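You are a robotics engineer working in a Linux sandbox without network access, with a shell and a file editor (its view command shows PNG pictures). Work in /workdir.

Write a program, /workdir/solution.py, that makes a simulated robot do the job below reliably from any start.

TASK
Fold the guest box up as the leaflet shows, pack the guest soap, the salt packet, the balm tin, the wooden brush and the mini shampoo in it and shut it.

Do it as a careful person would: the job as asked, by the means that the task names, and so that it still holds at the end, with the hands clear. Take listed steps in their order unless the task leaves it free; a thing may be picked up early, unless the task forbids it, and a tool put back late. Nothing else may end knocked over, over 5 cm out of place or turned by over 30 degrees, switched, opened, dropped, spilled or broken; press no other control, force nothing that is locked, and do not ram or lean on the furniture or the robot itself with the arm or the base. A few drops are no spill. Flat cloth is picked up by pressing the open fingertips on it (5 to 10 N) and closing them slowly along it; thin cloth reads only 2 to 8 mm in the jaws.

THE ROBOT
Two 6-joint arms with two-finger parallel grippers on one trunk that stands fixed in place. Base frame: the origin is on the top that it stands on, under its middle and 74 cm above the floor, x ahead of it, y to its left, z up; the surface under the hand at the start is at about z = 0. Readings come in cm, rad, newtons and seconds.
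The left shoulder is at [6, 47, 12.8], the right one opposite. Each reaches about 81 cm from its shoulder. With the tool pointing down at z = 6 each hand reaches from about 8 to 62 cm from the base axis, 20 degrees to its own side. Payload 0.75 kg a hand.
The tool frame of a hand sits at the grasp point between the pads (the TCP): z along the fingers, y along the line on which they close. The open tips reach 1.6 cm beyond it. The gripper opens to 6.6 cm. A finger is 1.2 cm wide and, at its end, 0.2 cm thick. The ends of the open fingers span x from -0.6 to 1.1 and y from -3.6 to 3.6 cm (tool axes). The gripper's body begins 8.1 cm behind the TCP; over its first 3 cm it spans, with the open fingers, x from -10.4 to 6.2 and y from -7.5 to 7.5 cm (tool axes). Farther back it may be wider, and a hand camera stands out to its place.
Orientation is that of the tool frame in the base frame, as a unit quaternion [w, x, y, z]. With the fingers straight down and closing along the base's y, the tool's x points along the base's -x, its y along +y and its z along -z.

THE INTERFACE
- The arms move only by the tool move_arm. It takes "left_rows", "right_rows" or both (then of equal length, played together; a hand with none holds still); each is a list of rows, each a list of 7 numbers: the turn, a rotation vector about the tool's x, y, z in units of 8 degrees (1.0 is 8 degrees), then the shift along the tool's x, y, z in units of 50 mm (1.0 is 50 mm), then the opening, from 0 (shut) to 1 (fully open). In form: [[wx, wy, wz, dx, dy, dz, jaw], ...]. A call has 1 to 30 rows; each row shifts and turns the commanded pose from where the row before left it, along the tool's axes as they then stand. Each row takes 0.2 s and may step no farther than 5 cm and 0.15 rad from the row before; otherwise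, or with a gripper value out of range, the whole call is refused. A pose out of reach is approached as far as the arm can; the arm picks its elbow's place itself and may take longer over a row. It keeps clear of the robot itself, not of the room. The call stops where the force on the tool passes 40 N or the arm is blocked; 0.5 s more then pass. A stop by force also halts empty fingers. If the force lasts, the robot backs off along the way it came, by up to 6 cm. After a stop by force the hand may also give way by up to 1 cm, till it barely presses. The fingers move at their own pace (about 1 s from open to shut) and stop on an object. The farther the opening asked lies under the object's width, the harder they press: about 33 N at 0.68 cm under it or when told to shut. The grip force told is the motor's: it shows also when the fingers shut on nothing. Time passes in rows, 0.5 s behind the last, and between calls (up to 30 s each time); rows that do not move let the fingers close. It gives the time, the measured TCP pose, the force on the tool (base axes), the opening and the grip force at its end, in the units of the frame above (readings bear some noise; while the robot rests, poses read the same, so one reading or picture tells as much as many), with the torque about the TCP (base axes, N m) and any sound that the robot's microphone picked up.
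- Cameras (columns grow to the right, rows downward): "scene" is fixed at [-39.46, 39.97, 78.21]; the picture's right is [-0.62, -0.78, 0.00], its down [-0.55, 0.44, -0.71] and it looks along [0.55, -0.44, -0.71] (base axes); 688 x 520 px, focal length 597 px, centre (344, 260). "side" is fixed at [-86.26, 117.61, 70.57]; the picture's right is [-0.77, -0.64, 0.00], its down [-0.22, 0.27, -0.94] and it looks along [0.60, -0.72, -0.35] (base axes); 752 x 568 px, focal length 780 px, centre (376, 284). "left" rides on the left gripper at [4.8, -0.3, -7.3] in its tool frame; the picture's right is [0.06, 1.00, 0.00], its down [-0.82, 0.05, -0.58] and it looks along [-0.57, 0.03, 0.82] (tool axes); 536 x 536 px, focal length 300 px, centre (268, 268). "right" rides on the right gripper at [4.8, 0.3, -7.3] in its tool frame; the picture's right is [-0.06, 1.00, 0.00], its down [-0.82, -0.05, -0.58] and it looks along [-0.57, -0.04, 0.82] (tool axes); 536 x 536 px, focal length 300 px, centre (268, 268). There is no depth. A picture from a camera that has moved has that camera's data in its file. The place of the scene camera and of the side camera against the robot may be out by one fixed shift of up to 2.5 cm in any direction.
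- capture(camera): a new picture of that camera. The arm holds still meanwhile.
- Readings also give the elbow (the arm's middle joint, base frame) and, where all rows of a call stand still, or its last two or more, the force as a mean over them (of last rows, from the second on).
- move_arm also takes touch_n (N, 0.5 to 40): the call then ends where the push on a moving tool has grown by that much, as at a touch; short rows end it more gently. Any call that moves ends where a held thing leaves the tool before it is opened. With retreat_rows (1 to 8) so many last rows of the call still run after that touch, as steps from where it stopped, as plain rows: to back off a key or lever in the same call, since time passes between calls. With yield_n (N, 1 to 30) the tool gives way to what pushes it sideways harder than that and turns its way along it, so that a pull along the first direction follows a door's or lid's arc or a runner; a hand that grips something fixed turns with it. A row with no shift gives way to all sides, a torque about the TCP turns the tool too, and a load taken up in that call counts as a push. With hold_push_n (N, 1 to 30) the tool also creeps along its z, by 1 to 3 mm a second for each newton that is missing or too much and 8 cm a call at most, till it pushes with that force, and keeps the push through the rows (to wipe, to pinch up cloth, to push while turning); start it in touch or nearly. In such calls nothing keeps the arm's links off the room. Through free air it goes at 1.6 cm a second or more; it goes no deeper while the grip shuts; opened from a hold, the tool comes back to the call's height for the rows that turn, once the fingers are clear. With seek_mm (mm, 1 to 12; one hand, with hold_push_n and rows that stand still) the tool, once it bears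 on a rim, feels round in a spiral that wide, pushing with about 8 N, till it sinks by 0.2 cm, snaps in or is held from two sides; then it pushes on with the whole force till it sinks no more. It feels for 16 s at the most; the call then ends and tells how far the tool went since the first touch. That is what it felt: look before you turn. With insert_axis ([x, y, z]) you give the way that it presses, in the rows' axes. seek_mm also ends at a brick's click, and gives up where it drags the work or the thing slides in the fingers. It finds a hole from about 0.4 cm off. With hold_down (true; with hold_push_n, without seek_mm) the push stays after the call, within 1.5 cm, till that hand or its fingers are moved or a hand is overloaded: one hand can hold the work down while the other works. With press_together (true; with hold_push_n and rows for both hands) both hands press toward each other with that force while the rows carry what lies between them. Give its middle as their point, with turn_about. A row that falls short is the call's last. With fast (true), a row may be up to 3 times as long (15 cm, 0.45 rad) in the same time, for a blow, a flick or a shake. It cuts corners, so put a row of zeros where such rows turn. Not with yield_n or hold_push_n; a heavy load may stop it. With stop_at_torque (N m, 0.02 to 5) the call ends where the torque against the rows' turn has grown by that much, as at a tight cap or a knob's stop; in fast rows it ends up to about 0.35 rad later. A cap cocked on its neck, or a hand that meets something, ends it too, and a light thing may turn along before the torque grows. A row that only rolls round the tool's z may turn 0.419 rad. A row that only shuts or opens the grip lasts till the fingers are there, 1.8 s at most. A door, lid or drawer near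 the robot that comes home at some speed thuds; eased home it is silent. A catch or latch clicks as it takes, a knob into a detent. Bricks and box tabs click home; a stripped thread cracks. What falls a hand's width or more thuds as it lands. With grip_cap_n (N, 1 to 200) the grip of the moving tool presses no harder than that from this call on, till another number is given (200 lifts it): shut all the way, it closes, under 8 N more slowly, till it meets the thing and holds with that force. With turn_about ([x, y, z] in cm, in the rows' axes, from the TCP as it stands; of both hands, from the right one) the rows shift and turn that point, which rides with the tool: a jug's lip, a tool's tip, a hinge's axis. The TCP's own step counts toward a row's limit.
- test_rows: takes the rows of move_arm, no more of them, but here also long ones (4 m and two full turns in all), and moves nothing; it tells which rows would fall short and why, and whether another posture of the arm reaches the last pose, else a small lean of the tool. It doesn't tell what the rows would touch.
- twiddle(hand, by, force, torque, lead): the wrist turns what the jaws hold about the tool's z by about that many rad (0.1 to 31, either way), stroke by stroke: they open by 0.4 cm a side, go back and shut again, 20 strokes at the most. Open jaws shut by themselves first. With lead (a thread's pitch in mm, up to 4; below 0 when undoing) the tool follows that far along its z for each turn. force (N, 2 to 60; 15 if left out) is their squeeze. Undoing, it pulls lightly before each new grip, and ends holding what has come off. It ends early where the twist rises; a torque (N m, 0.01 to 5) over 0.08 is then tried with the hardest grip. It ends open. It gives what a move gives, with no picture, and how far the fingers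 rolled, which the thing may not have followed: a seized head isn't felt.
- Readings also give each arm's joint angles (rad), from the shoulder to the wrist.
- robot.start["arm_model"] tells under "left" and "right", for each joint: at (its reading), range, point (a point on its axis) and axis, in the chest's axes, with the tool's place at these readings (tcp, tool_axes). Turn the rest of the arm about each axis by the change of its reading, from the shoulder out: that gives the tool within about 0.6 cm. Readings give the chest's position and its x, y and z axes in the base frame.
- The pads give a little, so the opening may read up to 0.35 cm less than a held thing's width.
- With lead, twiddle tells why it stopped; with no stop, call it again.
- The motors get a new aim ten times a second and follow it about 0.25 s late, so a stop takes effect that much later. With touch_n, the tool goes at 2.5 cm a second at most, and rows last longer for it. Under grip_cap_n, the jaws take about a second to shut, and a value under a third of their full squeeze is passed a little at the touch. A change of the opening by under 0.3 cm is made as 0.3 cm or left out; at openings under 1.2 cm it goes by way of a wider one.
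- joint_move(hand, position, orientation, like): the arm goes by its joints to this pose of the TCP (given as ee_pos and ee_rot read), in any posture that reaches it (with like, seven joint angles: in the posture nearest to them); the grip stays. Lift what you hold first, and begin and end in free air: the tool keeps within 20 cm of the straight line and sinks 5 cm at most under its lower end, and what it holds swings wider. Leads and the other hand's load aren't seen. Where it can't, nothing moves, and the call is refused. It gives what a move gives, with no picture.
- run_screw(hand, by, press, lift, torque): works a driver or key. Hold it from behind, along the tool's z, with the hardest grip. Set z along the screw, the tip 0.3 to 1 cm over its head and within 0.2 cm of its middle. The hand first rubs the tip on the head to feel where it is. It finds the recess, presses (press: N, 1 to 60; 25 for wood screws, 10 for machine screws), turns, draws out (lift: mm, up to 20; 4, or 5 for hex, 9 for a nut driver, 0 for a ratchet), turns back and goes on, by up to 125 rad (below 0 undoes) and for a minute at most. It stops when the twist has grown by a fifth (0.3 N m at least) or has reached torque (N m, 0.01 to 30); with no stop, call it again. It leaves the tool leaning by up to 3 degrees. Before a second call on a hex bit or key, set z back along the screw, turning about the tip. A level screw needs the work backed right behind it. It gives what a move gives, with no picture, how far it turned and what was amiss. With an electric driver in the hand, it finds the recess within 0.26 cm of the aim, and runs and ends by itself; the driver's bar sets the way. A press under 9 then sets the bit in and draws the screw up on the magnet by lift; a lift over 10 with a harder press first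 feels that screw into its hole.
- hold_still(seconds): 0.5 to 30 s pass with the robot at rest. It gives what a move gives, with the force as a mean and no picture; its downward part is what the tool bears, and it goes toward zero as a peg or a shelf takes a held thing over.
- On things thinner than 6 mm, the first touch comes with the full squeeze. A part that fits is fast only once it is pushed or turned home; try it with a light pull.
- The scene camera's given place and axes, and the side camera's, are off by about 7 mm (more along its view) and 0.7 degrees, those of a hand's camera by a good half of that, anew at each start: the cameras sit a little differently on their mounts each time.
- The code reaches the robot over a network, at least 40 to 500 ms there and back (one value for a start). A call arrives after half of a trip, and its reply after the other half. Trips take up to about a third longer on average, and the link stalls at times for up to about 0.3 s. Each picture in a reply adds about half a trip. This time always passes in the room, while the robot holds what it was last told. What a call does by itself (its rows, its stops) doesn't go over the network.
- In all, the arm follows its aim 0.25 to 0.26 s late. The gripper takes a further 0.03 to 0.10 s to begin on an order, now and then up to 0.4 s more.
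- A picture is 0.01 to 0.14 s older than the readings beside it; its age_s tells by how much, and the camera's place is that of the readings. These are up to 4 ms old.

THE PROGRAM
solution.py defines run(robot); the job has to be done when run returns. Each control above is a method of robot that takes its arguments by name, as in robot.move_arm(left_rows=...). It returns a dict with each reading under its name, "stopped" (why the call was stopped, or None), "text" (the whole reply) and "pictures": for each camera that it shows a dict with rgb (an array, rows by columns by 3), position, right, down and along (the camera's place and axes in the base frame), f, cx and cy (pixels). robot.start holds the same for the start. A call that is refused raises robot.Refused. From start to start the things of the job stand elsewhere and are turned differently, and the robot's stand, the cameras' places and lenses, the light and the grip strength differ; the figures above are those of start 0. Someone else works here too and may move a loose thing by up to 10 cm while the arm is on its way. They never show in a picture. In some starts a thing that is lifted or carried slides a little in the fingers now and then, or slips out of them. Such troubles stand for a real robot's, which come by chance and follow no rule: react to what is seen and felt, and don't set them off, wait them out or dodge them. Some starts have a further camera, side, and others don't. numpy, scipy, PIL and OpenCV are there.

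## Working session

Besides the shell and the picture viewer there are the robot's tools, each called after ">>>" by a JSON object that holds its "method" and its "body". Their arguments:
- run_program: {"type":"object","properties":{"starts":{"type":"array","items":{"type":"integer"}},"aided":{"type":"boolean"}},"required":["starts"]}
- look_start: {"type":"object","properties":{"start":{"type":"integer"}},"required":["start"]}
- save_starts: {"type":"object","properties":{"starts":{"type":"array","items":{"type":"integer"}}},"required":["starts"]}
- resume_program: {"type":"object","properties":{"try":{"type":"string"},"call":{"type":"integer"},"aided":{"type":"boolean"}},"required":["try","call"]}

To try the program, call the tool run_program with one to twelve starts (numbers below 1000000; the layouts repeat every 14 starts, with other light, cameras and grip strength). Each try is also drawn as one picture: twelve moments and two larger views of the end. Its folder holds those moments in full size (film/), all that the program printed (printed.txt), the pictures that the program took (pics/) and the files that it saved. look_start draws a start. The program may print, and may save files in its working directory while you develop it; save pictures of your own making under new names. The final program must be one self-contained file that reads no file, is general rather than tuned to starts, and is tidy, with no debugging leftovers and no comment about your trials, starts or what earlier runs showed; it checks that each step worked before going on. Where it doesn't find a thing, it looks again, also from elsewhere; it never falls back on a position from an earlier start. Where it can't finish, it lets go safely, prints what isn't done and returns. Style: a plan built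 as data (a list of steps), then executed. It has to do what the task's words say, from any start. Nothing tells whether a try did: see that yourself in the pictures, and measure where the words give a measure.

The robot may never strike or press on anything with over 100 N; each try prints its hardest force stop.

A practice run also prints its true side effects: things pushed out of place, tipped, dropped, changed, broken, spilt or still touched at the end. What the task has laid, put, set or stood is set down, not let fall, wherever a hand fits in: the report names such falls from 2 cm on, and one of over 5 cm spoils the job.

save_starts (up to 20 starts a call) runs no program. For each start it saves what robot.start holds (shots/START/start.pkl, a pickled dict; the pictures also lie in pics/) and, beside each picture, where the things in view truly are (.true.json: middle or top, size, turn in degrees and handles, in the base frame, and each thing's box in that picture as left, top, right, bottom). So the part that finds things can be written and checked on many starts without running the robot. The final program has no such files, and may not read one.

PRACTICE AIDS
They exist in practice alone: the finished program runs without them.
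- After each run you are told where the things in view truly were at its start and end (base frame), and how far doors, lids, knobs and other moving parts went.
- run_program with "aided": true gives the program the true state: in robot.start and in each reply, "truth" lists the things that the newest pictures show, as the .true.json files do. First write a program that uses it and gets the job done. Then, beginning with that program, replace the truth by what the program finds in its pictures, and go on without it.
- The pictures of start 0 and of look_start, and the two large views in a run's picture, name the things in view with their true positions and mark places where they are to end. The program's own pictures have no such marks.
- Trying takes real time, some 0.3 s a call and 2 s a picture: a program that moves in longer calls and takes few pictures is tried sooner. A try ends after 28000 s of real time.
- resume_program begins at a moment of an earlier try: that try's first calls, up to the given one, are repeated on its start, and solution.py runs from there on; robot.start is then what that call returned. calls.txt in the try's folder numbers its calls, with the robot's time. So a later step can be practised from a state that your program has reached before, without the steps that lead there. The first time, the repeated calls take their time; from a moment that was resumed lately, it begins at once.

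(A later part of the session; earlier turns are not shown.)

View /workdir/tmp/m0.png

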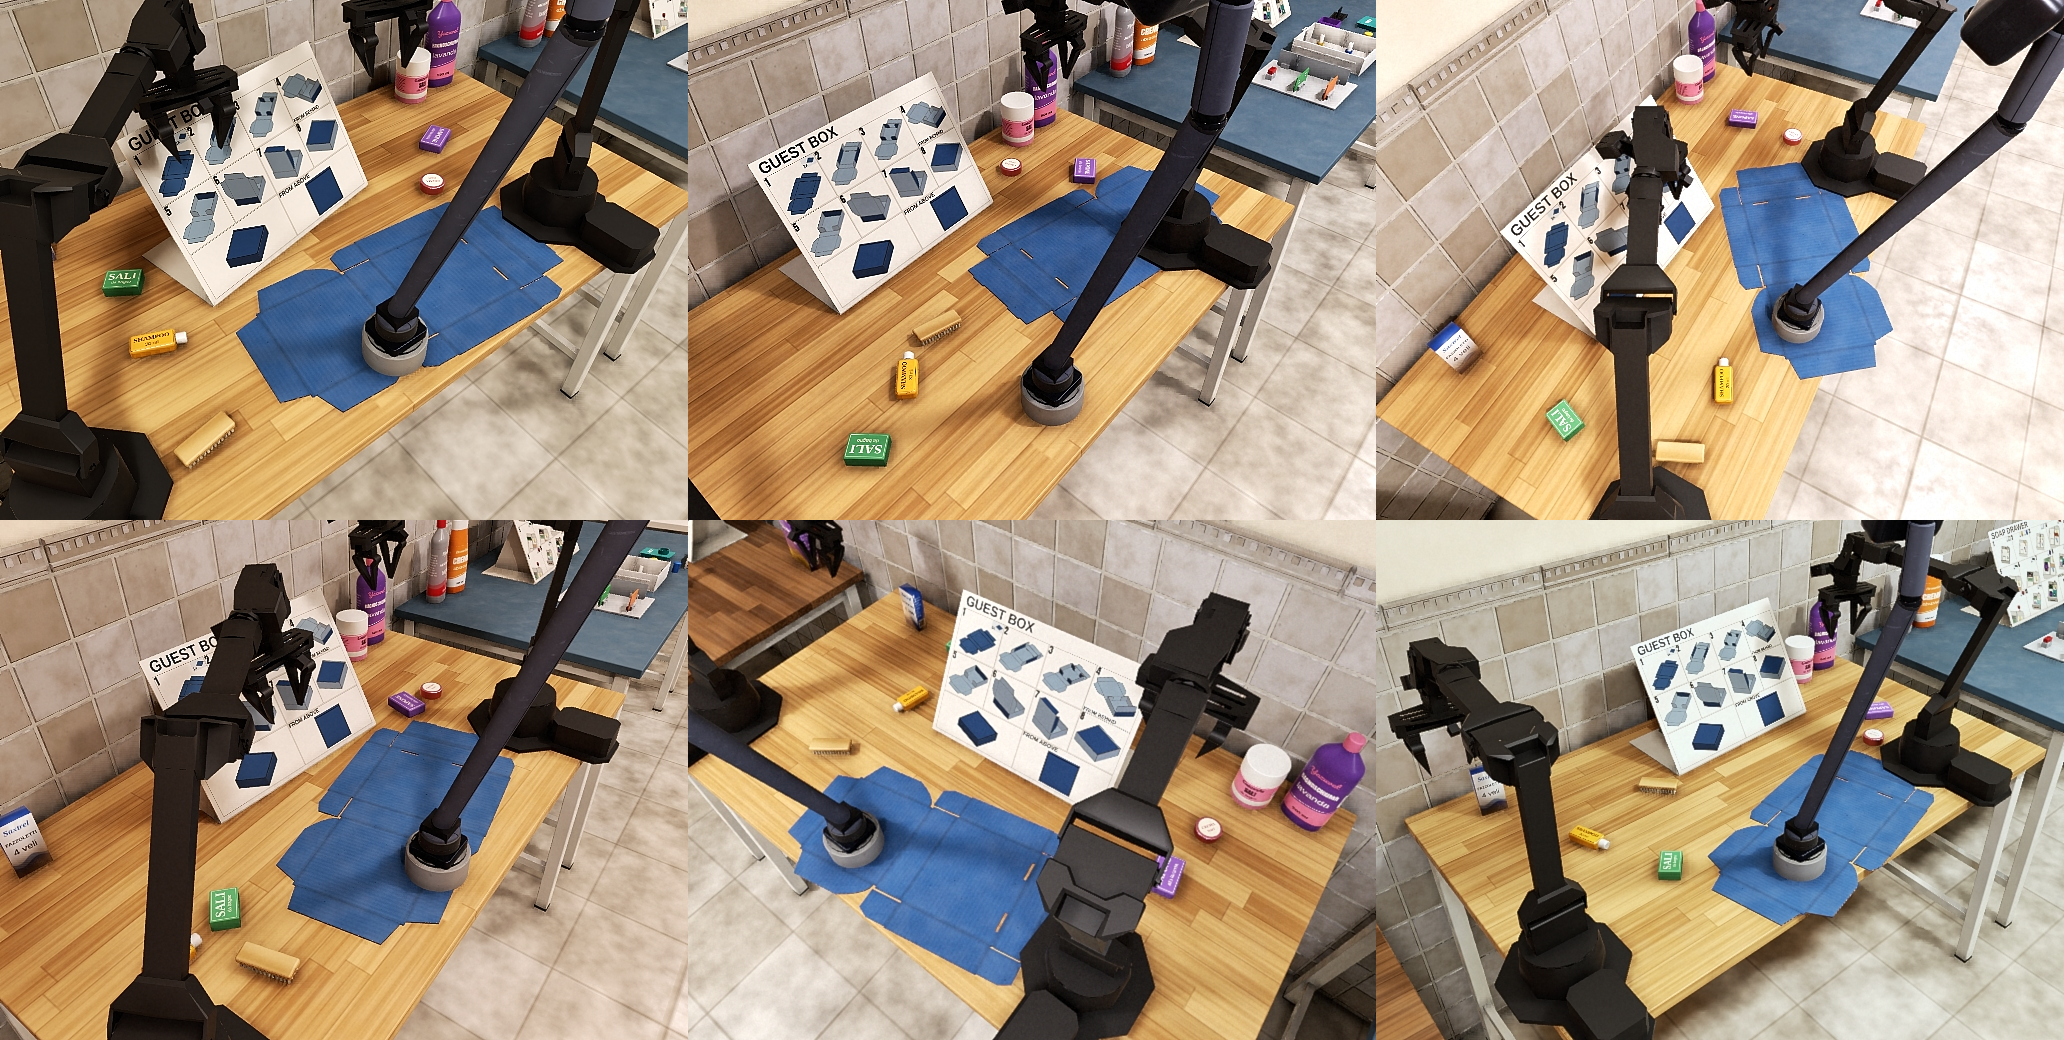

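View /workdir/tmp/m1.png

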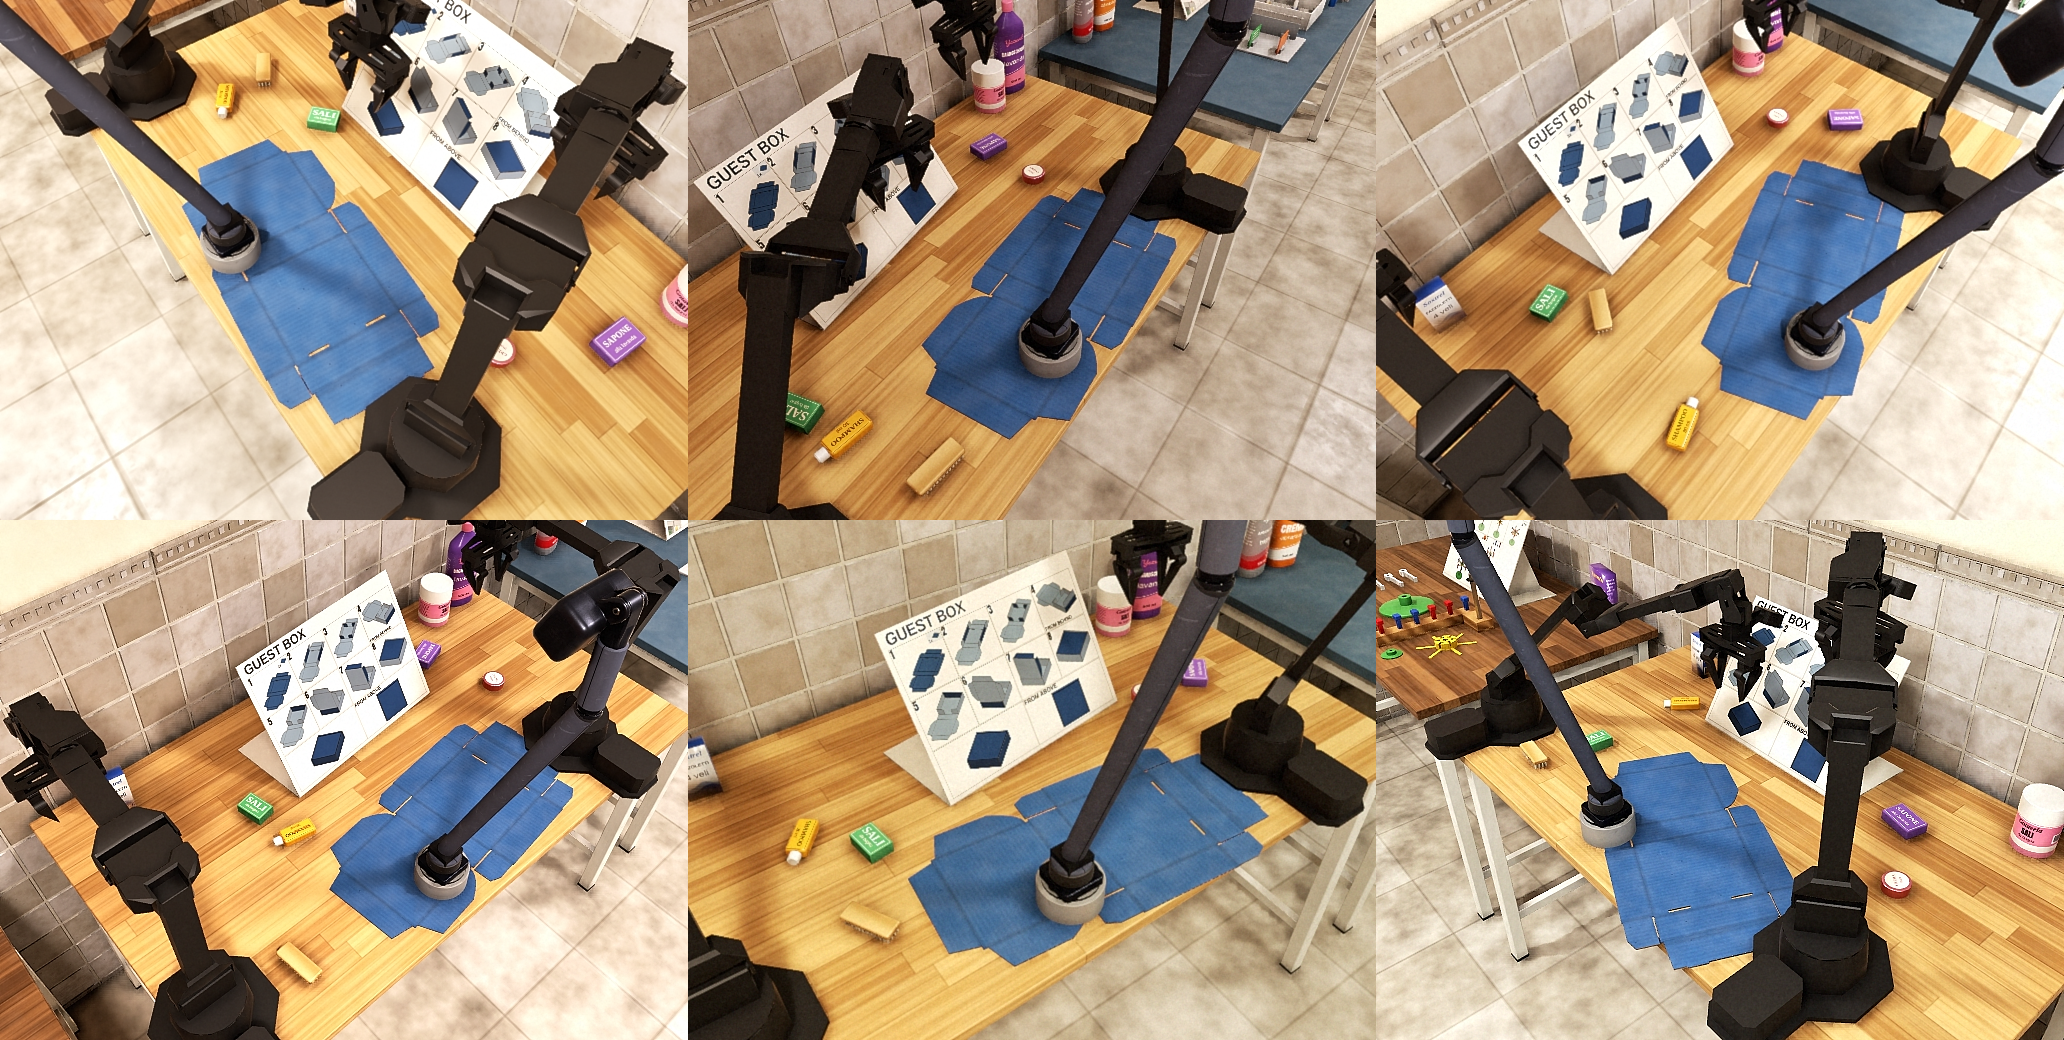

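```bash
cd /workdir; python3 -c "import mujoco; print(mujoco.__version__)"; python3 -c "
import json
for i in range(14):
    T={}
    for c in ['scene','side','left','right']:
        for t in json.load(open(f'shots/{i}/pics/000_{c}.true.json'))['things']:
            T[t['name']]=t
    print('-----',i)
    for n,t in T.items():
        print('  ',n,{k:v for k,v in t.items() if k not in('name','box','moves','tilt','foot_top_z','shut_open')})
" | cut -c1-200
```

```text
3.10.0
----- 0
   guest box {'centre': [6.9, -17.6, 0.2], 'size': [19.3, 18.3, 0.3], 'yaw': -6.0}
   guest soap {'centre': [36.8, -44.6, 1.1], 'size': [7.5, 5.0, 2.2], 'yaw': 117.0}
   guest box inside {'top': [6.9, -17.5, 0.3], 'size': [16.6, 14.6], 'yaw': -6.0}
   salt packet {'centre': [38.5, 27.4, 1.1], 'size': [6.0, 4.2, 2.2], 'yaw': -124.0}
   balm tin {'centre': [25.6, -33.0, 1.0], 'size': [5.0, 5.0, 2.0], 'yaw': 54.0}
   wooden brush {'centre': [4.0, 30.7, 1.1], 'size': [8.2, 3.0, 2.2], 'yaw': 99.0}
   mini shampoo {'centre': [23.2, 28.4, 1.1], 'size': [8.6, 3.4, 2.1], 'yaw': -113.0}
   guest box leaflet {'centre': [38.9, -0.6, 13.3], 'size': [42.0, 19.3, 26.5], 'yaw': -77.0}
   guest box right lid wing {'centre': [20.5, 4.6, 0.2], 'handles': [[22.2, 5.7, 0.2]], 'axis': [-0.1, -0.99, 0.0], 'pivot': [18.4, 4.5, 0.2], 'now': 0.0}
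   guest box right side {'centre': [19.2, -18.9, 0.2], 'axis': [-0.1, -0.99, 0.0], 'pivot': [16.5, -18.6, 0.2], 'now': 0.0}
   guest box right front ear {'centre': [18.0, -30.6, 0.2], 'handles': [[17.3, -32.8, 0.2]], 'axis': [-0.99, 0.1, 0.0], 'pivot': [18.3, -27.6, 0.2], 'now': -0.0}
   guest box right back ear {'centre': [20.3, -7.2, 0.2], 'handles': [[20.1, -4.9, 0.2]], 'axis': [0.99, -0.1, 0.0], 'pivot': [20.1, -10.1, 0.2], 'now': 0.0}
   guest box lid flap {'centre': [10.3, 16.2, 0.2], 'handles': [[10.5, 17.7, 0.2]], 'axis': [0.99, -0.1, 0.0], 'pivot': [10.1, 14.0, 0.2], 'now': 0.0}
   guest box lid {'centre': [9.2, 5.4, 0.2], 'axis': [0.99, -0.1, 0.0], 'pivot': [8.4, -3.2, 0.2], 'now': 0.0}
   pocket tissue pack {'centre': [54.0, 37.0, 5.3], 'size': [5.5, 2.6, 10.5], 'yaw': -98.0}
   guest box front wall {'centre': [5.7, -29.4, 0.2], 'axis': [-0.99, 0.1, 0.0], 'pivot': [6.0, -26.7, 0.2], 'now': -0.0}
----- 1
   guest box {'centre': [18.8, -30.7, 0.2], 'size': [19.3, 18.3, 0.3], 'yaw': 170.0}
   guest soap {'centre': [33.1, -52.6, 1.1], 'size': [7.5, 5.0, 2.2], 'yaw': 125.0}
   guest box inside {'top': [18.8, -30.9, 0.3], 'size': [16.6, 14.6], 'yaw': 170.0}
   salt packet {'centre': [14.8, 25.1, 1.1], 'size': [6.0, 4.2, 2.2], 'yaw': 39.0}
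   balm tin {'centre': [47.2, -42.8, 1.0], 'size': [5.0, 5.0, 2.0], 'yaw': 15.0}
   wooden brush {'centre': [24.3, 2.1, 1.1], 'size': [8.2, 3.0, 2.2], 'yaw': -104.0}
   mini shampoo {'centre': [20.7, 12.3, 1.1], 'size': [8.6, 3.4, 2.1], 'yaw': -44.0}
   pocket tissue pack {'centre': [54.0, 37.0, 5.3], 'size': [5.5, 2.6, 10.5], 'yaw': -98.0}
   guest box left back ear {'centre': [28.9, -44.4, 0.2], 'handles': [[27.5, -46.4, 0.2]], 'axis': [-0.99, 0.17, 0.0], 'pivot': [29.5, -41.5, 0.2], 'now': 0.0}
   guest box left side {'centre': [30.9, -32.8, 0.2], 'axis': [-0.17, -0.99, 0.0], 'pivot': [28.3, -32.3, 0.2], 'now': 0.0}
   guest box back wall {'centre': [16.8, -42.3, 0.2], 'axis': [-0.99, 0.17, 0.0], 'pivot': [17.2, -39.7, 0.2], 'now': -0.0}
   guest box left lid wing {'centre': [25.9, -55.8, 0.2], 'handles': [[27.3, -57.2, 0.2]], 'axis': [-0.17, -0.99, 0.0], 'pivot': [23.9, -55.1, 0.2], 'now': 0.0}
   guest box left front ear {'centre': [32.9, -21.2, 0.2], 'handles': [[32.3, -18.8, 0.2]], 'axis': [0.99, -0.17, 0.0], 'pivot': [32.5, -24.1, 0.2], 'now': -0.0}
   bath salts jar {'centre': [55.0, -54.0, 5.5], 'size': [8.0, 7.8, 11.0], 'yaw': -90.0}
   guest box lid {'centre': [14.8, -53.5, 0.2], 'axis': [-0.99, 0.17, 0.0], 'pivot': [16.3, -44.9, 0.2], 'now': 0.0}
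   guest box front wall {'centre': [20.8, -19.0, 0.2], 'axis': [0.99, -0.17, 0.0], 'pivot': [20.4, -21.7, 0.2], 'now': -0.0}
----- 2
   guest box {'centre': [10.4, -22.3, 0.2], 'size': [19.3, 18.3, 0.3], 'yaw': 37.0}
   guest soap {'centre': [36.4, -51.0, 1.1], 'size': [7.5, 5.0, 2.2], 'yaw': 17.0}
   guest box inside {'top': [10.3, -22.1, 0.3], 'size': [16.6, 14.6], 'yaw': 37.0}
   salt packet {'centre': [29.4, 37.9, 1.1], 'size': [6.0, 4.2, 2.2], 'yaw': -19.0}
   balm tin {'centre': [21.6, -50.4, 1.0], 'size': [5.0, 5.0, 2.0], 'yaw': 171.0}
   wooden brush {'centre': [8.1, 33.4, 1.1], 'size': [8.2, 3.0, 2.2], 'yaw': -156.0}
   mini shampoo {'centre': [7.3, 18.3, 1.1], 'size': [8.6, 3.4, 2.1], 'yaw': -63.0}
   guest box leaflet {'centre': [40.2, 0.5, 13.3], 'size': [42.0, 19.3, 26.5], 'yaw': -94.0}
   guest box right back ear {'centre': [13.2, -5.5, 0.2], 'handles': [[11.4, -3.9, 0.2]], 'axis': [0.8, 0.6, 0.0], 'pivot': [15.0, -7.8, 0.2], 'now': 0.0}
   guest box right side {'centre': [20.2, -14.9, 0.2], 'axis': [0.6, -0.8, 0.0], 'pivot': [18.1, -16.5, 0.2], 'now': 0.0}
   guest box inner wall {'centre': [21.1, -36.5, 0.2], 'handles': [[22.2, -37.9, 0.2]], 'axis': [-0.8, -0.6, 0.0], 'pivot': [19.5, -34.4, 0.2], 'now': -0.0}
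   guest box wall top {'centre': [19.3, -34.1, 0.2], 'axis': [-0.8, -0.6, 0.0], 'pivot': [19.1, -33.8, 0.2], 'now': -0.0}
   guest box right lid wing {'centre': [5.3, 3.3, 0.2], 'handles': [[5.8, 5.2, 0.2]], 'axis': [0.6, -0.8, 0.0], 'pivot': [3.8, 1.7, 0.2], 'now': 0.0}
   guest box right front ear {'centre': [27.3, -24.3, 0.2], 'handles': [[28.3, -26.3, 0.2]], 'axis': [-0.8, -0.6, 0.0], 'pivot': [25.6, -21.9, 0.2], 'now': -0.0}
   guest box front wall {'centre': [17.5, -31.7, 0.2], 'axis': [-0.8, -0.6, 0.0], 'pivot': [15.9, -29.6, 0.2], 'now': -0.0}
   guest box back wall {'centre': [3.3, -12.8, 0.2], 'axis': [0.8, 0.6, 0.0], 'pivot': [4.9, -15.0, 0.2], 'now': -0.0}
----- 3
   guest box {'centre': [13.0, -17.2, 0.2], 'size': [19.3, 18.3, 0.3], 'yaw': 10.0}
   guest soap {'centre': [29.5, -39.2, 1.1], 'size': [7.5, 5.0, 2.2], 'yaw': -18.0}
   guest box inside {'top': [13.0, -17.0, 0.3], 'size': [16.6, 14.6], 'yaw': 10.0}
   salt packet {'centre': [21.0, 25.8, 1.1], 'size': [6.0, 4.2, 2.2], 'yaw': -44.0}
   balm tin {'centre': [28.0, -47.7, 1.0], 'size': [5.0, 5.0, 2.0], 'yaw': -97.0}
   wooden brush {'centre': [9.6, 29.0, 1.1], 'size': [8.2, 3.0, 2.2], 'yaw': -165.0}
   mini shampoo {'centre': [20.7, 35.8, 1.1], 'size': [8.6, 3.4, 2.1], 'yaw': -94.0}
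   guest box leaflet {'centre': [42.9, -9.6, 13.3], 'size': [42.0, 19.3, 26.5], 'yaw': -96.0}
   guest box right back ear {'centre': [23.1, -3.4, 0.2], 'handles': [[22.2, -1.3, 0.2]], 'axis': [0.98, 0.18, 0.0], 'pivot': [23.6, -6.3, 0.2], 'now': 0.0}
   guest box right lid wing {'centre': [20.0, 7.9, 0.2], 'handles': [[21.4, 9.4, 0.2]], 'axis': [0.18, -0.98, 0.0], 'pivot': [18.0, 7.2, 0.2], 'now': 0.0}
   guest box right side {'centre': [25.1, -15.0, 0.2], 'axis': [0.18, -0.98, 0.0], 'pivot': [22.5, -15.5, 0.2], 'now': 0.0}
   guest box back wall {'centre': [10.9, -5.5, 0.2], 'axis': [0.98, 0.18, 0.0], 'pivot': [11.4, -8.1, 0.2], 'now': -0.0}
   guest box lid {'centre': [8.9, 5.6, 0.2], 'axis': [0.98, 0.18, 0.0], 'pivot': [10.5, -2.9, 0.2], 'now': 0.0}
   guest box right front ear {'centre': [27.2, -26.6, 0.2], 'handles': [[27.2, -28.9, 0.2]], 'axis': [-0.98, -0.18, 0.0], 'pivot': [26.7, -23.7, 0.2], 'now': -0.0}
   bath salts jar {'centre': [55.0, -54.0, 5.5], 'size': [8.0, 7.8, 11.0], 'yaw': -90.0}
   guest box lid flap {'centre': [7.0, 16.3, 0.2], 'handles': [[6.8, 17.7, 0.2]], 'axis': [0.98, 0.18, 0.0], 'pivot': [7.4, 14.1, 0.2], 'now': 0.0}
----- 4
   guest box {'centre': [8.0, -21.7, 0.2], 'size': [19.3, 18.3, 0.3], 'yaw': 10.0}
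   guest soap {'centre': [28.4, -49.2, 1.1], 'size': [7.5, 5.0, 2.2], 'yaw': 11.0}
   guest box inside {'top': [7.9, -21.5, 0.3], 'size': [16.6, 14.6], 'yaw': 10.0}
   salt packet {'centre': [53.1, 20.9, 1.1], 'size': [6.0, 4.2, 2.2], 'yaw': -86.0}
   balm tin {'centre': [41.5, -51.1, 1.0], 'size': [5.0, 5.0, 2.0], 'yaw': -32.0}
   wooden brush {'centre': [12.7, 21.6, 1.1], 'size': [8.2, 3.0, 2.2], 'yaw': 126.0}
   mini shampoo {'centre': [32.8, 18.1, 1.1], 'size': [8.6, 3.4, 2.1], 'yaw': 170.0}
   pocket tissue pack {'centre': [54.0, 37.0, 5.3], 'size': [5.5, 2.6, 10.5], 'yaw': -98.0}
   guest box right front ear {'centre': [22.2, -31.0, 0.2], 'handles': [[22.2, -33.3, 0.2]], 'axis': [-0.98, -0.18, 0.0], 'pivot': [21.7, -28.1, 0.2], 'now': -0.0}
   bath salts jar {'centre': [55.0, -54.0, 5.5], 'size': [8.0, 7.8, 11.0], 'yaw': -90.0}
   guest box inner wall {'centre': [11.2, -39.2, 0.2], 'handles': [[11.5, -40.9, 0.2]], 'axis': [-0.98, -0.18, 0.0], 'pivot': [10.7, -36.6, 0.2], 'now': -0.0}
   guest box wall top {'centre': [10.6, -36.3, 0.2], 'axis': [-0.98, -0.18, 0.0], 'pivot': [10.6, -35.9, 0.2], 'now': -0.0}
   guest box front wall {'centre': [10.1, -33.3, 0.2], 'axis': [-0.98, -0.18, 0.0], 'pivot': [9.6, -30.7, 0.2], 'now': -0.0}
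   bubble bath bottle {'centre': [56.0, -64.0, 11.5], 'size': [8.4, 5.2, 23.0], 'yaw': -104.0}
   guest box leaflet {'centre': [40.3, -11.9, 13.3], 'size': [42.0, 19.3, 26.5], 'yaw': -87.0}
   guest box right side {'centre': [20.1, -19.5, 0.2], 'axis': [0.18, -0.98, 0.0], 'pivot': [17.4, -19.9, 0.2], 'now': 0.0}
----- 5
   guest box {'centre': [6.8, -19.9, 0.2], 'size': [19.3, 18.3, 0.3], 'yaw': 14.0}
   guest soap {'centre': [27.7, -54.9, 1.1], 'size': [7.5, 5.0, 2.2], 'yaw': 61.0}
   guest box inside {'top': [6.8, -19.7, 0.3], 'size': [16.6, 14.6], 'yaw': 14.0}
   salt packet {'centre': [14.6, 19.5, 1.1], 'size': [6.0, 4.2, 2.2], 'yaw': -40.0}
   balm tin {'centre': [19.9, -44.6, 1.0], 'size': [5.0, 5.0, 2.0], 'yaw': 18.0}
   wooden brush {'centre': [37.0, 6.3, 1.1], 'size': [8.2, 3.0, 2.2], 'yaw': 43.0}
   mini shampoo {'centre': [31.2, 27.0, 1.1], 'size': [8.6, 3.4, 2.1], 'yaw': -160.0}
   pocket tissue pack {'centre': [54.0, 37.0, 5.3], 'size': [5.5, 2.6, 10.5], 'yaw': -98.0}
   guest box right front ear {'centre': [21.6, -28.3, 0.2], 'handles': [[21.7, -30.6, 0.2]], 'axis': [-0.97, -0.24, 0.0], 'pivot': [20.9, -25.5, 0.2], 'now': -0.0}
   bath salts jar {'centre': [55.0, -54.0, 5.5], 'size': [8.0, 7.8, 11.0], 'yaw': -90.0}
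   guest box leaflet {'centre': [48.5, -20.8, 13.3], 'size': [42.0, 19.3, 26.5], 'yaw': -88.0}
   guest box inner wall {'centre': [11.1, -37.1, 0.2], 'handles': [[11.6, -38.9, 0.2]], 'axis': [-0.97, -0.24, 0.0], 'pivot': [10.5, -34.6, 0.2], 'now': -0.0}
   guest box wall top {'centre': [10.4, -34.3, 0.2], 'axis': [-0.97, -0.24, 0.0], 'pivot': [10.3, -33.9, 0.2], 'now': -0.0}
   bubble bath bottle {'centre': [56.0, -64.0, 11.5], 'size': [8.4, 5.2, 23.0], 'yaw': -104.0}
   guest box front wall {'centre': [9.7, -31.4, 0.2], 'axis': [-0.97, -0.24, 0.0], 'pivot': [9.0, -28.8, 0.2], 'now': -0.0}
   guest box right side {'centre': [18.7, -16.9, 0.2], 'axis': [0.24, -0.97, 0.0], 'pivot': [16.2, -17.6, 0.2], 'now': 0.0}
----- 6
   guest box {'centre': [7.6, -16.8, 0.2], 'size': [19.3, 18.3, 0.3], 'yaw': -6.0}
   guest soap {'centre': [40.8, -51.9, 1.1], 'size': [7.5, 5.0, 2.2], 'yaw': -1.0}
   guest box inside {'top': [7.6, -16.7, 0.3], 'size': [16.6, 14.6], 'yaw': -6.0}
   salt packet {'centre': [30.5, 15.5, 1.1], 'size': [6.0, 4.2, 2.2], 'yaw': -49.0}
   balm tin {'centre': [24.2, -42.0, 1.0], 'size': [5.0, 5.0, 2.0], 'yaw': 105.0}
   wooden brush {'centre': [28.4, 35.1, 1.1], 'size': [8.2, 3.0, 2.2], 'yaw': 58.0}
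   mini shampoo {'centre': [17.0, 32.0, 1.1], 'size': [8.6, 3.4, 2.1], 'yaw': -127.0}
   guest box leaflet {'centre': [45.9, -4.0, 13.3], 'size': [42.0, 19.3, 26.5], 'yaw': -89.0}
   guest box right lid wing {'centre': [21.3, 5.3, 0.2], 'handles': [[23.0, 6.4, 0.2]], 'axis': [-0.1, -0.99, 0.0], 'pivot': [19.2, 5.2, 0.2], 'now': 0.0}
   guest box right back ear {'centre': [21.1, -6.4, 0.2], 'handles': [[20.9, -4.1, 0.2]], 'axis': [0.99, -0.1, 0.0], 'pivot': [20.8, -9.3, 0.2], 'now': 0.0}
   guest box lid {'centre': [10.0, 6.2, 0.2], 'axis': [0.99, -0.1, 0.0], 'pivot': [9.1, -2.4, 0.2], 'now': 0.0}
   guest box right side {'centre': [19.9, -18.1, 0.2], 'axis': [-0.1, -0.99, 0.0], 'pivot': [17.2, -17.8, 0.2], 'now': 0.0}
   guest box back wall {'centre': [8.9, -5.1, 0.2], 'axis': [0.99, -0.1, 0.0], 'pivot': [8.6, -7.7, 0.2], 'now': -0.0}
   bath salts jar {'centre': [55.0, -54.0, 5.5], 'size': [8.0, 7.8, 11.0], 'yaw': -90.0}
   guest box lid flap {'centre': [11.2, 17.0, 0.2], 'handles': [[11.3, 18.4, 0.2]], 'axis': [0.99, -0.1, 0.0], 'pivot': [10.9, 14.8, 0.2], 'now': 0.0}
   guest box right front ear {'centre': [18.6, -29.8, 0.2], 'handles': [[18.0, -32.0, 0.2]], 'axis': [-0.99, 0.1, 0.0], 'pivot': [19.0, -26.9, 0.2], 'now': -0.0}
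----- 7
   guest box {'centre': [7.2, -19.6, 0.2], 'size': [19.3, 18.3, 0.3], 'yaw': 5.0}
   guest soap {'centre': [43.3, -38.6, 1.1], 'size': [7.5, 5.0, 2.2], 'yaw': 79.0}
   guest box inside {'top': [7.2, -19.4, 0.3], 'size': [16.6, 14.6], 'yaw': 5.0}
   salt packet {'centre': [24.2, 30.7, 1.1], 'size': [6.0, 4.2, 2.2], 'yaw': 14.0}
   balm tin {'centre': [28.7, -36.0, 1.0], 'size': [5.0, 5.0, 2.0], 'yaw': 167.0}
   wooden brush {'centre': [1.7, 25.2, 1.1], 'size': [8.2, 3.0, 2.2], 'yaw': -95.0}
   mini shampoo {'centre': [15.8, 29.6, 1.1], 'size': [8.6, 3.4, 2.1], 'yaw': 83.0}
   guest box leaflet {'centre': [46.2, -1.3, 13.3], 'size': [42.0, 19.3, 26.5], 'yaw': -82.0}
   guest box right back ear {'centre': [18.4, -6.8, 0.2], 'handles': [[17.7, -4.5, 0.2]], 'axis': [1.0, 0.09, 0.0], 'pivot': [18.7, -9.7, 0.2], 'now': 0.0}
   guest box right lid wing {'centre': [16.3, 4.8, 0.2], 'handles': [[17.8, 6.2, 0.2]], 'axis': [0.09, -1.0, 0.0], 'pivot': [14.2, 4.3, 0.2], 'now': 0.0}
   guest box right side {'centre': [19.5, -18.5, 0.2], 'axis': [0.09, -1.0, 0.0], 'pivot': [16.8, -18.7, 0.2], 'now': 0.0}
   bath salts jar {'centre': [55.0, -54.0, 5.5], 'size': [8.0, 7.8, 11.0], 'yaw': -90.0}
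   guest box lid {'centre': [5.1, 3.4, 0.2], 'axis': [1.0, 0.09, 0.0], 'pivot': [5.9, -5.2, 0.2], 'now': 0.0}
   guest box back wall {'centre': [6.1, -7.8, 0.2], 'axis': [1.0, 0.09, 0.0], 'pivot': [6.4, -10.5, 0.2], 'now': -0.0}
   guest box right front ear {'centre': [20.5, -30.2, 0.2], 'handles': [[20.3, -32.5, 0.2]], 'axis': [-1.0, -0.09, 0.0], 'pivot': [20.3, -27.2, 0.2], 'now': -0.0}
   guest box lid flap {'centre': [4.1, 14.2, 0.2], 'handles': [[3.9, 15.7, 0.2]], 'axis': [1.0, 0.09, 0.0], 'pivot': [4.3, 12.0, 0.2], 'now': 0.0}
----- 8
   guest box {'centre': [11.7, -19.9, 0.2], 'size': [19.3, 18.3, 0.3], 'yaw': 18.0}
   guest soap {'centre': [25.7, -52.0, 1.1], 'size': [7.5, 5.0, 2.2], 'yaw': 41.0}
   guest box inside {'top': [11.6, -19.8, 0.3], 'size': [16.6, 14.6], 'yaw': 18.0}
   salt packet {'centre': [42.1, 23.6, 1.1], 'size': [6.0, 4.2, 2.2], 'yaw': -76.0}
   balm tin {'centre': [38.0, -42.8, 1.0], 'size': [5.0, 5.0, 2.0], 'yaw': 179.0}
   wooden brush {'centre': [33.6, 18.9, 1.1], 'size': [8.2, 3.0, 2.2], 'yaw': 145.0}
   mini shampoo {'centre': [8.3, 25.2, 1.1], 'size': [8.6, 3.4, 2.1], 'yaw': -71.0}
   pocket tissue pack {'centre': [54.0, 37.0, 5.3], 'size': [5.5, 2.6, 10.5], 'yaw': -98.0}
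   guest box right front ear {'centre': [27.0, -27.3, 0.2], 'handles': [[27.3, -29.6, 0.2]], 'axis': [-0.95, -0.31, 0.0], 'pivot': [26.2, -24.5, 0.2], 'now': -0.0}
   bath salts jar {'centre': [55.0, -54.0, 5.5], 'size': [8.0, 7.8, 11.0], 'yaw': -90.0}
   guest box inner wall {'centre': [17.2, -36.8, 0.2], 'handles': [[17.8, -38.5, 0.2]], 'axis': [-0.95, -0.31, 0.0], 'pivot': [16.4, -34.3, 0.2], 'now': -0.0}
   guest box wall top {'centre': [16.3, -34.0, 0.2], 'axis': [-0.95, -0.31, 0.0], 'pivot': [16.2, -33.7, 0.2], 'now': -0.0}
   guest box front wall {'centre': [15.4, -31.2, 0.2], 'axis': [-0.95, -0.31, 0.0], 'pivot': [14.5, -28.6, 0.2], 'now': -0.0}
   guest box leaflet {'centre': [48.9, -8.4, 13.3], 'size': [42.0, 19.3, 26.5], 'yaw': -86.0}
   guest box right side {'centre': [23.4, -16.1, 0.2], 'axis': [0.31, -0.95, 0.0], 'pivot': [20.9, -16.9, 0.2], 'now': 0.0}
   bubble bath bottle {'centre': [56.0, -64.0, 11.5], 'size': [8.4, 5.2, 23.0], 'yaw': -104.0}
----- 9
   guest box {'centre': [8.6, -19.5, 0.2], 'size': [19.3, 18.3, 0.3], 'yaw': 7.0}
   guest soap {'centre': [45.6, -41.9, 1.1], 'size': [7.5, 5.0, 2.2], 'yaw': 110.0}
   guest box inside {'top': [8.5, -19.3, 0.3], 'size': [16.6, 14.6], 'yaw': 7.0}
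   salt packet {'centre': [35.2, 16.9, 1.1], 'size': [6.0, 4.2, 2.2], 'yaw': -168.0}
   balm tin {'centre': [28.5, -47.0, 1.0], 'size': [5.0, 5.0, 2.0], 'yaw': 154.0}
   wooden brush {'centre': [3.5, 31.1, 1.1], 'size': [8.2, 3.0, 2.2], 'yaw': 7.0}
   mini shampoo {'centre': [25.4, 15.0, 1.1], 'size': [8.6, 3.4, 2.1], 'yaw': 78.0}
   pocket tissue pack {'centre': [54.0, 37.0, 5.3], 'size': [5.5, 2.6, 10.5], 'yaw': -98.0}
   bath salts jar {'centre': [55.0, -54.0, 5.5], 'size': [8.0, 7.8, 11.0], 'yaw': -90.0}
   bubble bath bottle {'centre': [56.0, -64.0, 11.5], 'size': [8.4, 5.2, 23.0], 'yaw': -104.0}
   guest box right front ear {'centre': [22.2, -29.7, 0.2], 'handles': [[22.0, -32.0, 0.2]], 'axis': [-0.99, -0.12, 0.0], 'pivot': [21.9, -26.8, 0.2], 'now': -0.0}
   guest box inner wall {'centre': [10.7, -37.1, 0.2], 'handles': [[10.9, -38.9, 0.2]], 'axis': [-0.99, -0.12, 0.0], 'pivot': [10.4, -34.5, 0.2], 'now': -0.0}
   guest box wall top {'centre': [10.3, -34.2, 0.2], 'axis': [-0.99, -0.12, 0.0], 'pivot': [10.3, -33.8, 0.2], 'now': -0.0}
   guest box front wall {'centre': [10.0, -31.2, 0.2], 'axis': [-0.99, -0.12, 0.0], 'pivot': [9.6, -28.6, 0.2], 'now': -0.0}
   guest box leaflet {'centre': [43.6, -11.8, 13.3], 'size': [42.0, 19.3, 26.5], 'yaw': -84.0}
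   guest box right side {'centre': [20.8, -18.0, 0.2], 'axis': [0.12, -0.99, 0.0], 'pivot': [18.1, -18.3, 0.2], 'now': 0.0}
----- 10
   guest box {'centre': [5.6, -17.5, 0.2], 'size': [19.3, 18.3, 0.3], 'yaw': -6.0}
   guest soap {'centre': [30.8, -55.2, 1.1], 'size': [7.5, 5.0, 2.2], 'yaw': -41.0}
   guest box inside {'top': [5.6, -17.3, 0.3], 'size': [16.6, 14.6], 'yaw': -6.0}
   salt packet {'centre': [25.9, 19.2, 1.1], 'size': [6.0, 4.2, 2.2], 'yaw': -172.0}
   balm tin {'centre': [31.1, -41.9, 1.0], 'size': [5.0, 5.0, 2.0], 'yaw': -118.0}
   wooden brush {'centre': [12.1, 26.1, 1.1], 'size': [8.2, 3.0, 2.2], 'yaw': 29.0}
   mini shampoo {'centre': [32.6, 28.1, 1.1], 'size': [8.6, 3.4, 2.1], 'yaw': 141.0}
   pocket tissue pack {'centre': [54.0, 37.0, 5.3], 'size': [5.5, 2.6, 10.5], 'yaw': -98.0}
   guest box right front ear {'centre': [16.6, -30.5, 0.2], 'handles': [[15.9, -32.7, 0.2]], 'axis': [-0.99, 0.1, 0.0], 'pivot': [17.0, -27.5, 0.2], 'now': -0.0}
   guest box leaflet {'centre': [39.3, -14.6, 13.3], 'size': [42.0, 19.3, 26.5], 'yaw': -81.0}
   guest box right side {'centre': [17.8, -18.8, 0.2], 'axis': [-0.1, -0.99, 0.0], 'pivot': [15.2, -18.5, 0.2], 'now': 0.0}
   guest box inner wall {'centre': [3.8, -35.1, 0.2], 'handles': [[3.6, -36.9, 0.2]], 'axis': [-0.99, 0.1, 0.0], 'pivot': [4.0, -32.5, 0.2], 'now': -0.0}
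   guest box wall top {'centre': [4.1, -32.2, 0.2], 'axis': [-0.99, 0.1, 0.0], 'pivot': [4.1, -31.9, 0.2], 'now': -0.0}
   guest box front wall {'centre': [4.4, -29.2, 0.2], 'axis': [-0.99, 0.1, 0.0], 'pivot': [4.6, -26.6, 0.2], 'now': -0.0}
   bath salts jar {'centre': [55.0, -54.0, 5.5], 'size': [8.0, 7.8, 11.0], 'yaw': -90.0}
   guest box right back ear {'centre': [19.1, -7.1, 0.2], 'handles': [[18.9, -4.8, 0.2]], 'axis': [0.99, -0.1, 0.0], 'pivot': [18.8, -10.0, 0.2], 'now': 0.0}
----- 11
   guest box {'centre': [5.6, -18.9, 0.2], 'size': [19.3, 18.3, 0.3], 'yaw': -25.0}
   guest soap {'centre': [42.2, -35.2, 1.1], 'size': [7.5, 5.0, 2.2], 'yaw': -104.0}
   guest box inside {'top': [5.7, -18.7, 0.3], 'size': [16.6, 14.6], 'yaw': -25.0}
   salt packet {'centre': [14.6, 26.1, 1.1], 'size': [6.0, 4.2, 2.2], 'yaw': -5.0}
   balm tin {'centre': [27.4, -44.6, 1.0], 'size': [5.0, 5.0, 2.0], 'yaw': 50.0}
   wooden brush {'centre': [1.8, 30.5, 1.1], 'size': [8.2, 3.0, 2.2], 'yaw': -98.0}
   mini shampoo {'centre': [39.2, 26.7, 1.1], 'size': [8.6, 3.4, 2.1], 'yaw': 140.0}
   guest box right lid wing {'centre': [25.9, -2.5, 0.2], 'handles': [[27.9, -2.0, 0.2]], 'axis': [-0.43, -0.9, 0.0], 'pivot': [23.8, -1.9, 0.2], 'now': 0.0}
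   guest box leaflet {'centre': [47.9, -3.1, 13.3], 'size': [42.0, 19.3, 26.5], 'yaw': -92.0}
   guest box right back ear {'centre': [21.8, -13.5, 0.2], 'handles': [[22.4, -11.3, 0.2]], 'axis': [0.9, -0.43, 0.0], 'pivot': [20.6, -16.2, 0.2], 'now': 0.0}
   guest box lid {'centre': [15.5, 2.0, 0.2], 'axis': [0.9, -0.43, 0.0], 'pivot': [11.8, -5.8, 0.2], 'now': 0.0}
   guest box lid flap {'centre': [20.2, 11.8, 0.2], 'handles': [[20.8, 13.2, 0.2]], 'axis': [0.9, -0.43, 0.0], 'pivot': [19.2, 9.8, 0.2], 'now': 0.0}
   guest box back wall {'centre': [10.7, -8.2, 0.2], 'axis': [0.9, -0.43, 0.0], 'pivot': [9.5, -10.6, 0.2], 'now': -0.0}
   guest box left lid wing {'centre': [5.5, 7.2, 0.2], 'handles': [[4.5, 9.0, 0.2]], 'axis': [0.43, 0.9, 0.0], 'pivot': [7.2, 6.0, 0.2], 'now': 0.0}
   guest box right side {'centre': [16.8, -24.1, 0.2], 'axis': [-0.43, -0.9, 0.0], 'pivot': [14.4, -23.0, 0.2], 'now': 0.0}
   guest box left back ear {'centre': [-0.5, -3.0, 0.2], 'handles': [[1.5, -1.4, 0.2]], 'axis': [0.9, -0.43, 0.0], 'pivot': [-1.8, -5.6, 0.2], 'now': 0.0}
----- 12
   guest box {'centre': [4.4, -18.3, 0.2], 'size': [19.3, 18.3, 0.3], 'yaw': 7.0}
   guest soap {'centre': [16.9, -59.0, 1.1], 'size': [7.5, 5.0, 2.2], 'yaw': 53.0}
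   guest box inside {'top': [4.3, -18.1, 0.3], 'size': [16.6, 14.6], 'yaw': 7.0}
   salt packet {'centre': [52.0, 22.9, 1.1], 'size': [6.0, 4.2, 2.2], 'yaw': -16.0}
   balm tin {'centre': [31.6, -42.5, 1.0], 'size': [5.0, 5.0, 2.0], 'yaw': -71.0}
   wooden brush {'centre': [8.0, 21.6, 1.1], 'size': [8.2, 3.0, 2.2], 'yaw': -8.0}
   mini shampoo {'centre': [20.2, 26.7, 1.1], 'size': [8.6, 3.4, 2.1], 'yaw': -1.0}
   pocket tissue pack {'centre': [49.0, 37.0, 5.3], 'size': [5.5, 2.6, 10.5], 'yaw': -98.0}
   guest box right front ear {'centre': [18.0, -28.5, 0.2], 'handles': [[17.9, -30.8, 0.2]], 'axis': [-0.99, -0.12, 0.0], 'pivot': [17.7, -25.5, 0.2], 'now': -0.0}
   guest box leaflet {'centre': [43.2, -8.6, 13.3], 'size': [42.0, 19.3, 26.5], 'yaw': -90.0}
   guest box right side {'centre': [16.6, -16.8, 0.2], 'axis': [0.12, -0.99, 0.0], 'pivot': [13.9, -17.1, 0.2], 'now': 0.0}
   bath salts jar {'centre': [50.0, -54.0, 5.5], 'size': [8.0, 7.8, 11.0], 'yaw': -90.0}
   guest box inner wall {'centre': [6.5, -35.9, 0.2], 'handles': [[6.8, -37.7, 0.2]], 'axis': [-0.99, -0.12, 0.0], 'pivot': [6.2, -33.3, 0.2], 'now': -0.0}
   guest box wall top {'centre': [6.2, -33.0, 0.2], 'axis': [-0.99, -0.12, 0.0], 'pivot': [6.1, -32.7, 0.2], 'now': -0.0}
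   guest box front wall {'centre': [5.8, -30.0, 0.2], 'axis': [-0.99, -0.12, 0.0], 'pivot': [5.5, -27.4, 0.2], 'now': -0.0}
   colour catcher box {'centre': [51.0, 83.0, 7.5], 'size': [11.0, 3.5, 15.0], 'yaw': -100.0}
----- 13
   guest box {'centre': [11.5, -15.9, 0.2], 'size': [19.3, 18.3, 0.3], 'yaw': -5.0}
   guest soap {'centre': [26.2, -47.3, 1.1], 'size': [7.5, 5.0, 2.2], 'yaw': 149.0}
   guest box inside {'top': [11.5, -15.8, 0.3], 'size': [16.6, 14.6], 'yaw': -5.0}
   salt packet {'centre': [38.6, 24.6, 1.1], 'size': [6.0, 4.2, 2.2], 'yaw': -53.0}
   balm tin {'centre': [35.8, -53.8, 1.0], 'size': [5.0, 5.0, 2.0], 'yaw': 41.0}
   wooden brush {'centre': [6.3, 22.9, 1.1], 'size': [8.2, 3.0, 2.2], 'yaw': 28.0}
   mini shampoo {'centre': [20.1, 26.9, 1.1], 'size': [8.6, 3.4, 2.1], 'yaw': 29.0}
   guest box right lid wing {'centre': [25.0, 6.4, 0.2], 'handles': [[26.7, 7.4, 0.2]], 'axis': [-0.1, -1.0, 0.0], 'pivot': [22.9, 6.2, 0.2], 'now': 0.0}
   guest box right back ear {'centre': [24.9, -5.4, 0.2], 'handles': [[24.6, -3.1, 0.2]], 'axis': [1.0, -0.1, 0.0], 'pivot': [24.6, -8.3, 0.2], 'now': 0.0}
   guest box leaflet {'centre': [40.8, -14.0, 13.3], 'size': [42.0, 19.3, 26.5], 'yaw': -88.0}
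   guest box lid {'centre': [13.7, 7.1, 0.2], 'axis': [1.0, -0.1, 0.0], 'pivot': [12.9, -1.5, 0.2], 'now': 0.0}
   guest box back wall {'centre': [12.6, -4.2, 0.2], 'axis': [1.0, -0.1, 0.0], 'pivot': [12.4, -6.8, 0.2], 'now': -0.0}
   guest box right side {'centre': [23.7, -17.1, 0.2], 'axis': [-0.1, -1.0, 0.0], 'pivot': [21.1, -16.9, 0.2], 'now': 0.0}
   guest box lid flap {'centre': [14.7, 17.9, 0.2], 'handles': [[14.9, 19.4, 0.2]], 'axis': [1.0, -0.1, 0.0], 'pivot': [14.5, 15.7, 0.2], 'now': 0.0}
   guest box right front ear {'centre': [22.6, -28.8, 0.2], 'handles': [[22.0, -31.0, 0.2]], 'axis': [-1.0, 0.1, 0.0], 'pivot': [23.0, -25.9, 0.2], 'now': -0.0}
   guest box left lid wing {'centre': [2.5, 8.5, 0.2], 'handles': [[1.0, 9.9, 0.2]], 'axis': [0.1, 1.0, 0.0], 'pivot': [4.5, 8.0, 0.2], 'now': 0.0}
```

```bash
cd /workdir; python3 -c "
from PIL import Image
im=Image.open('shots/10/pics/000_scene.png').crop((170,30,450,300)).resize((1120,1080),Image.LANCZOS); im.save('tmp/a.png')
ims=[Image.open(f'shots/{i}/pics/000_side.png') for i in [0,1,2,4,6,11]]
W=Image.new('RGB',(752*3,568*2))
for j,im in enumerate(ims): W.paste(im,(752*(j%3),568*(j//3)))
W.save('tmp/b.png')
"
```

```text
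(no output)
```

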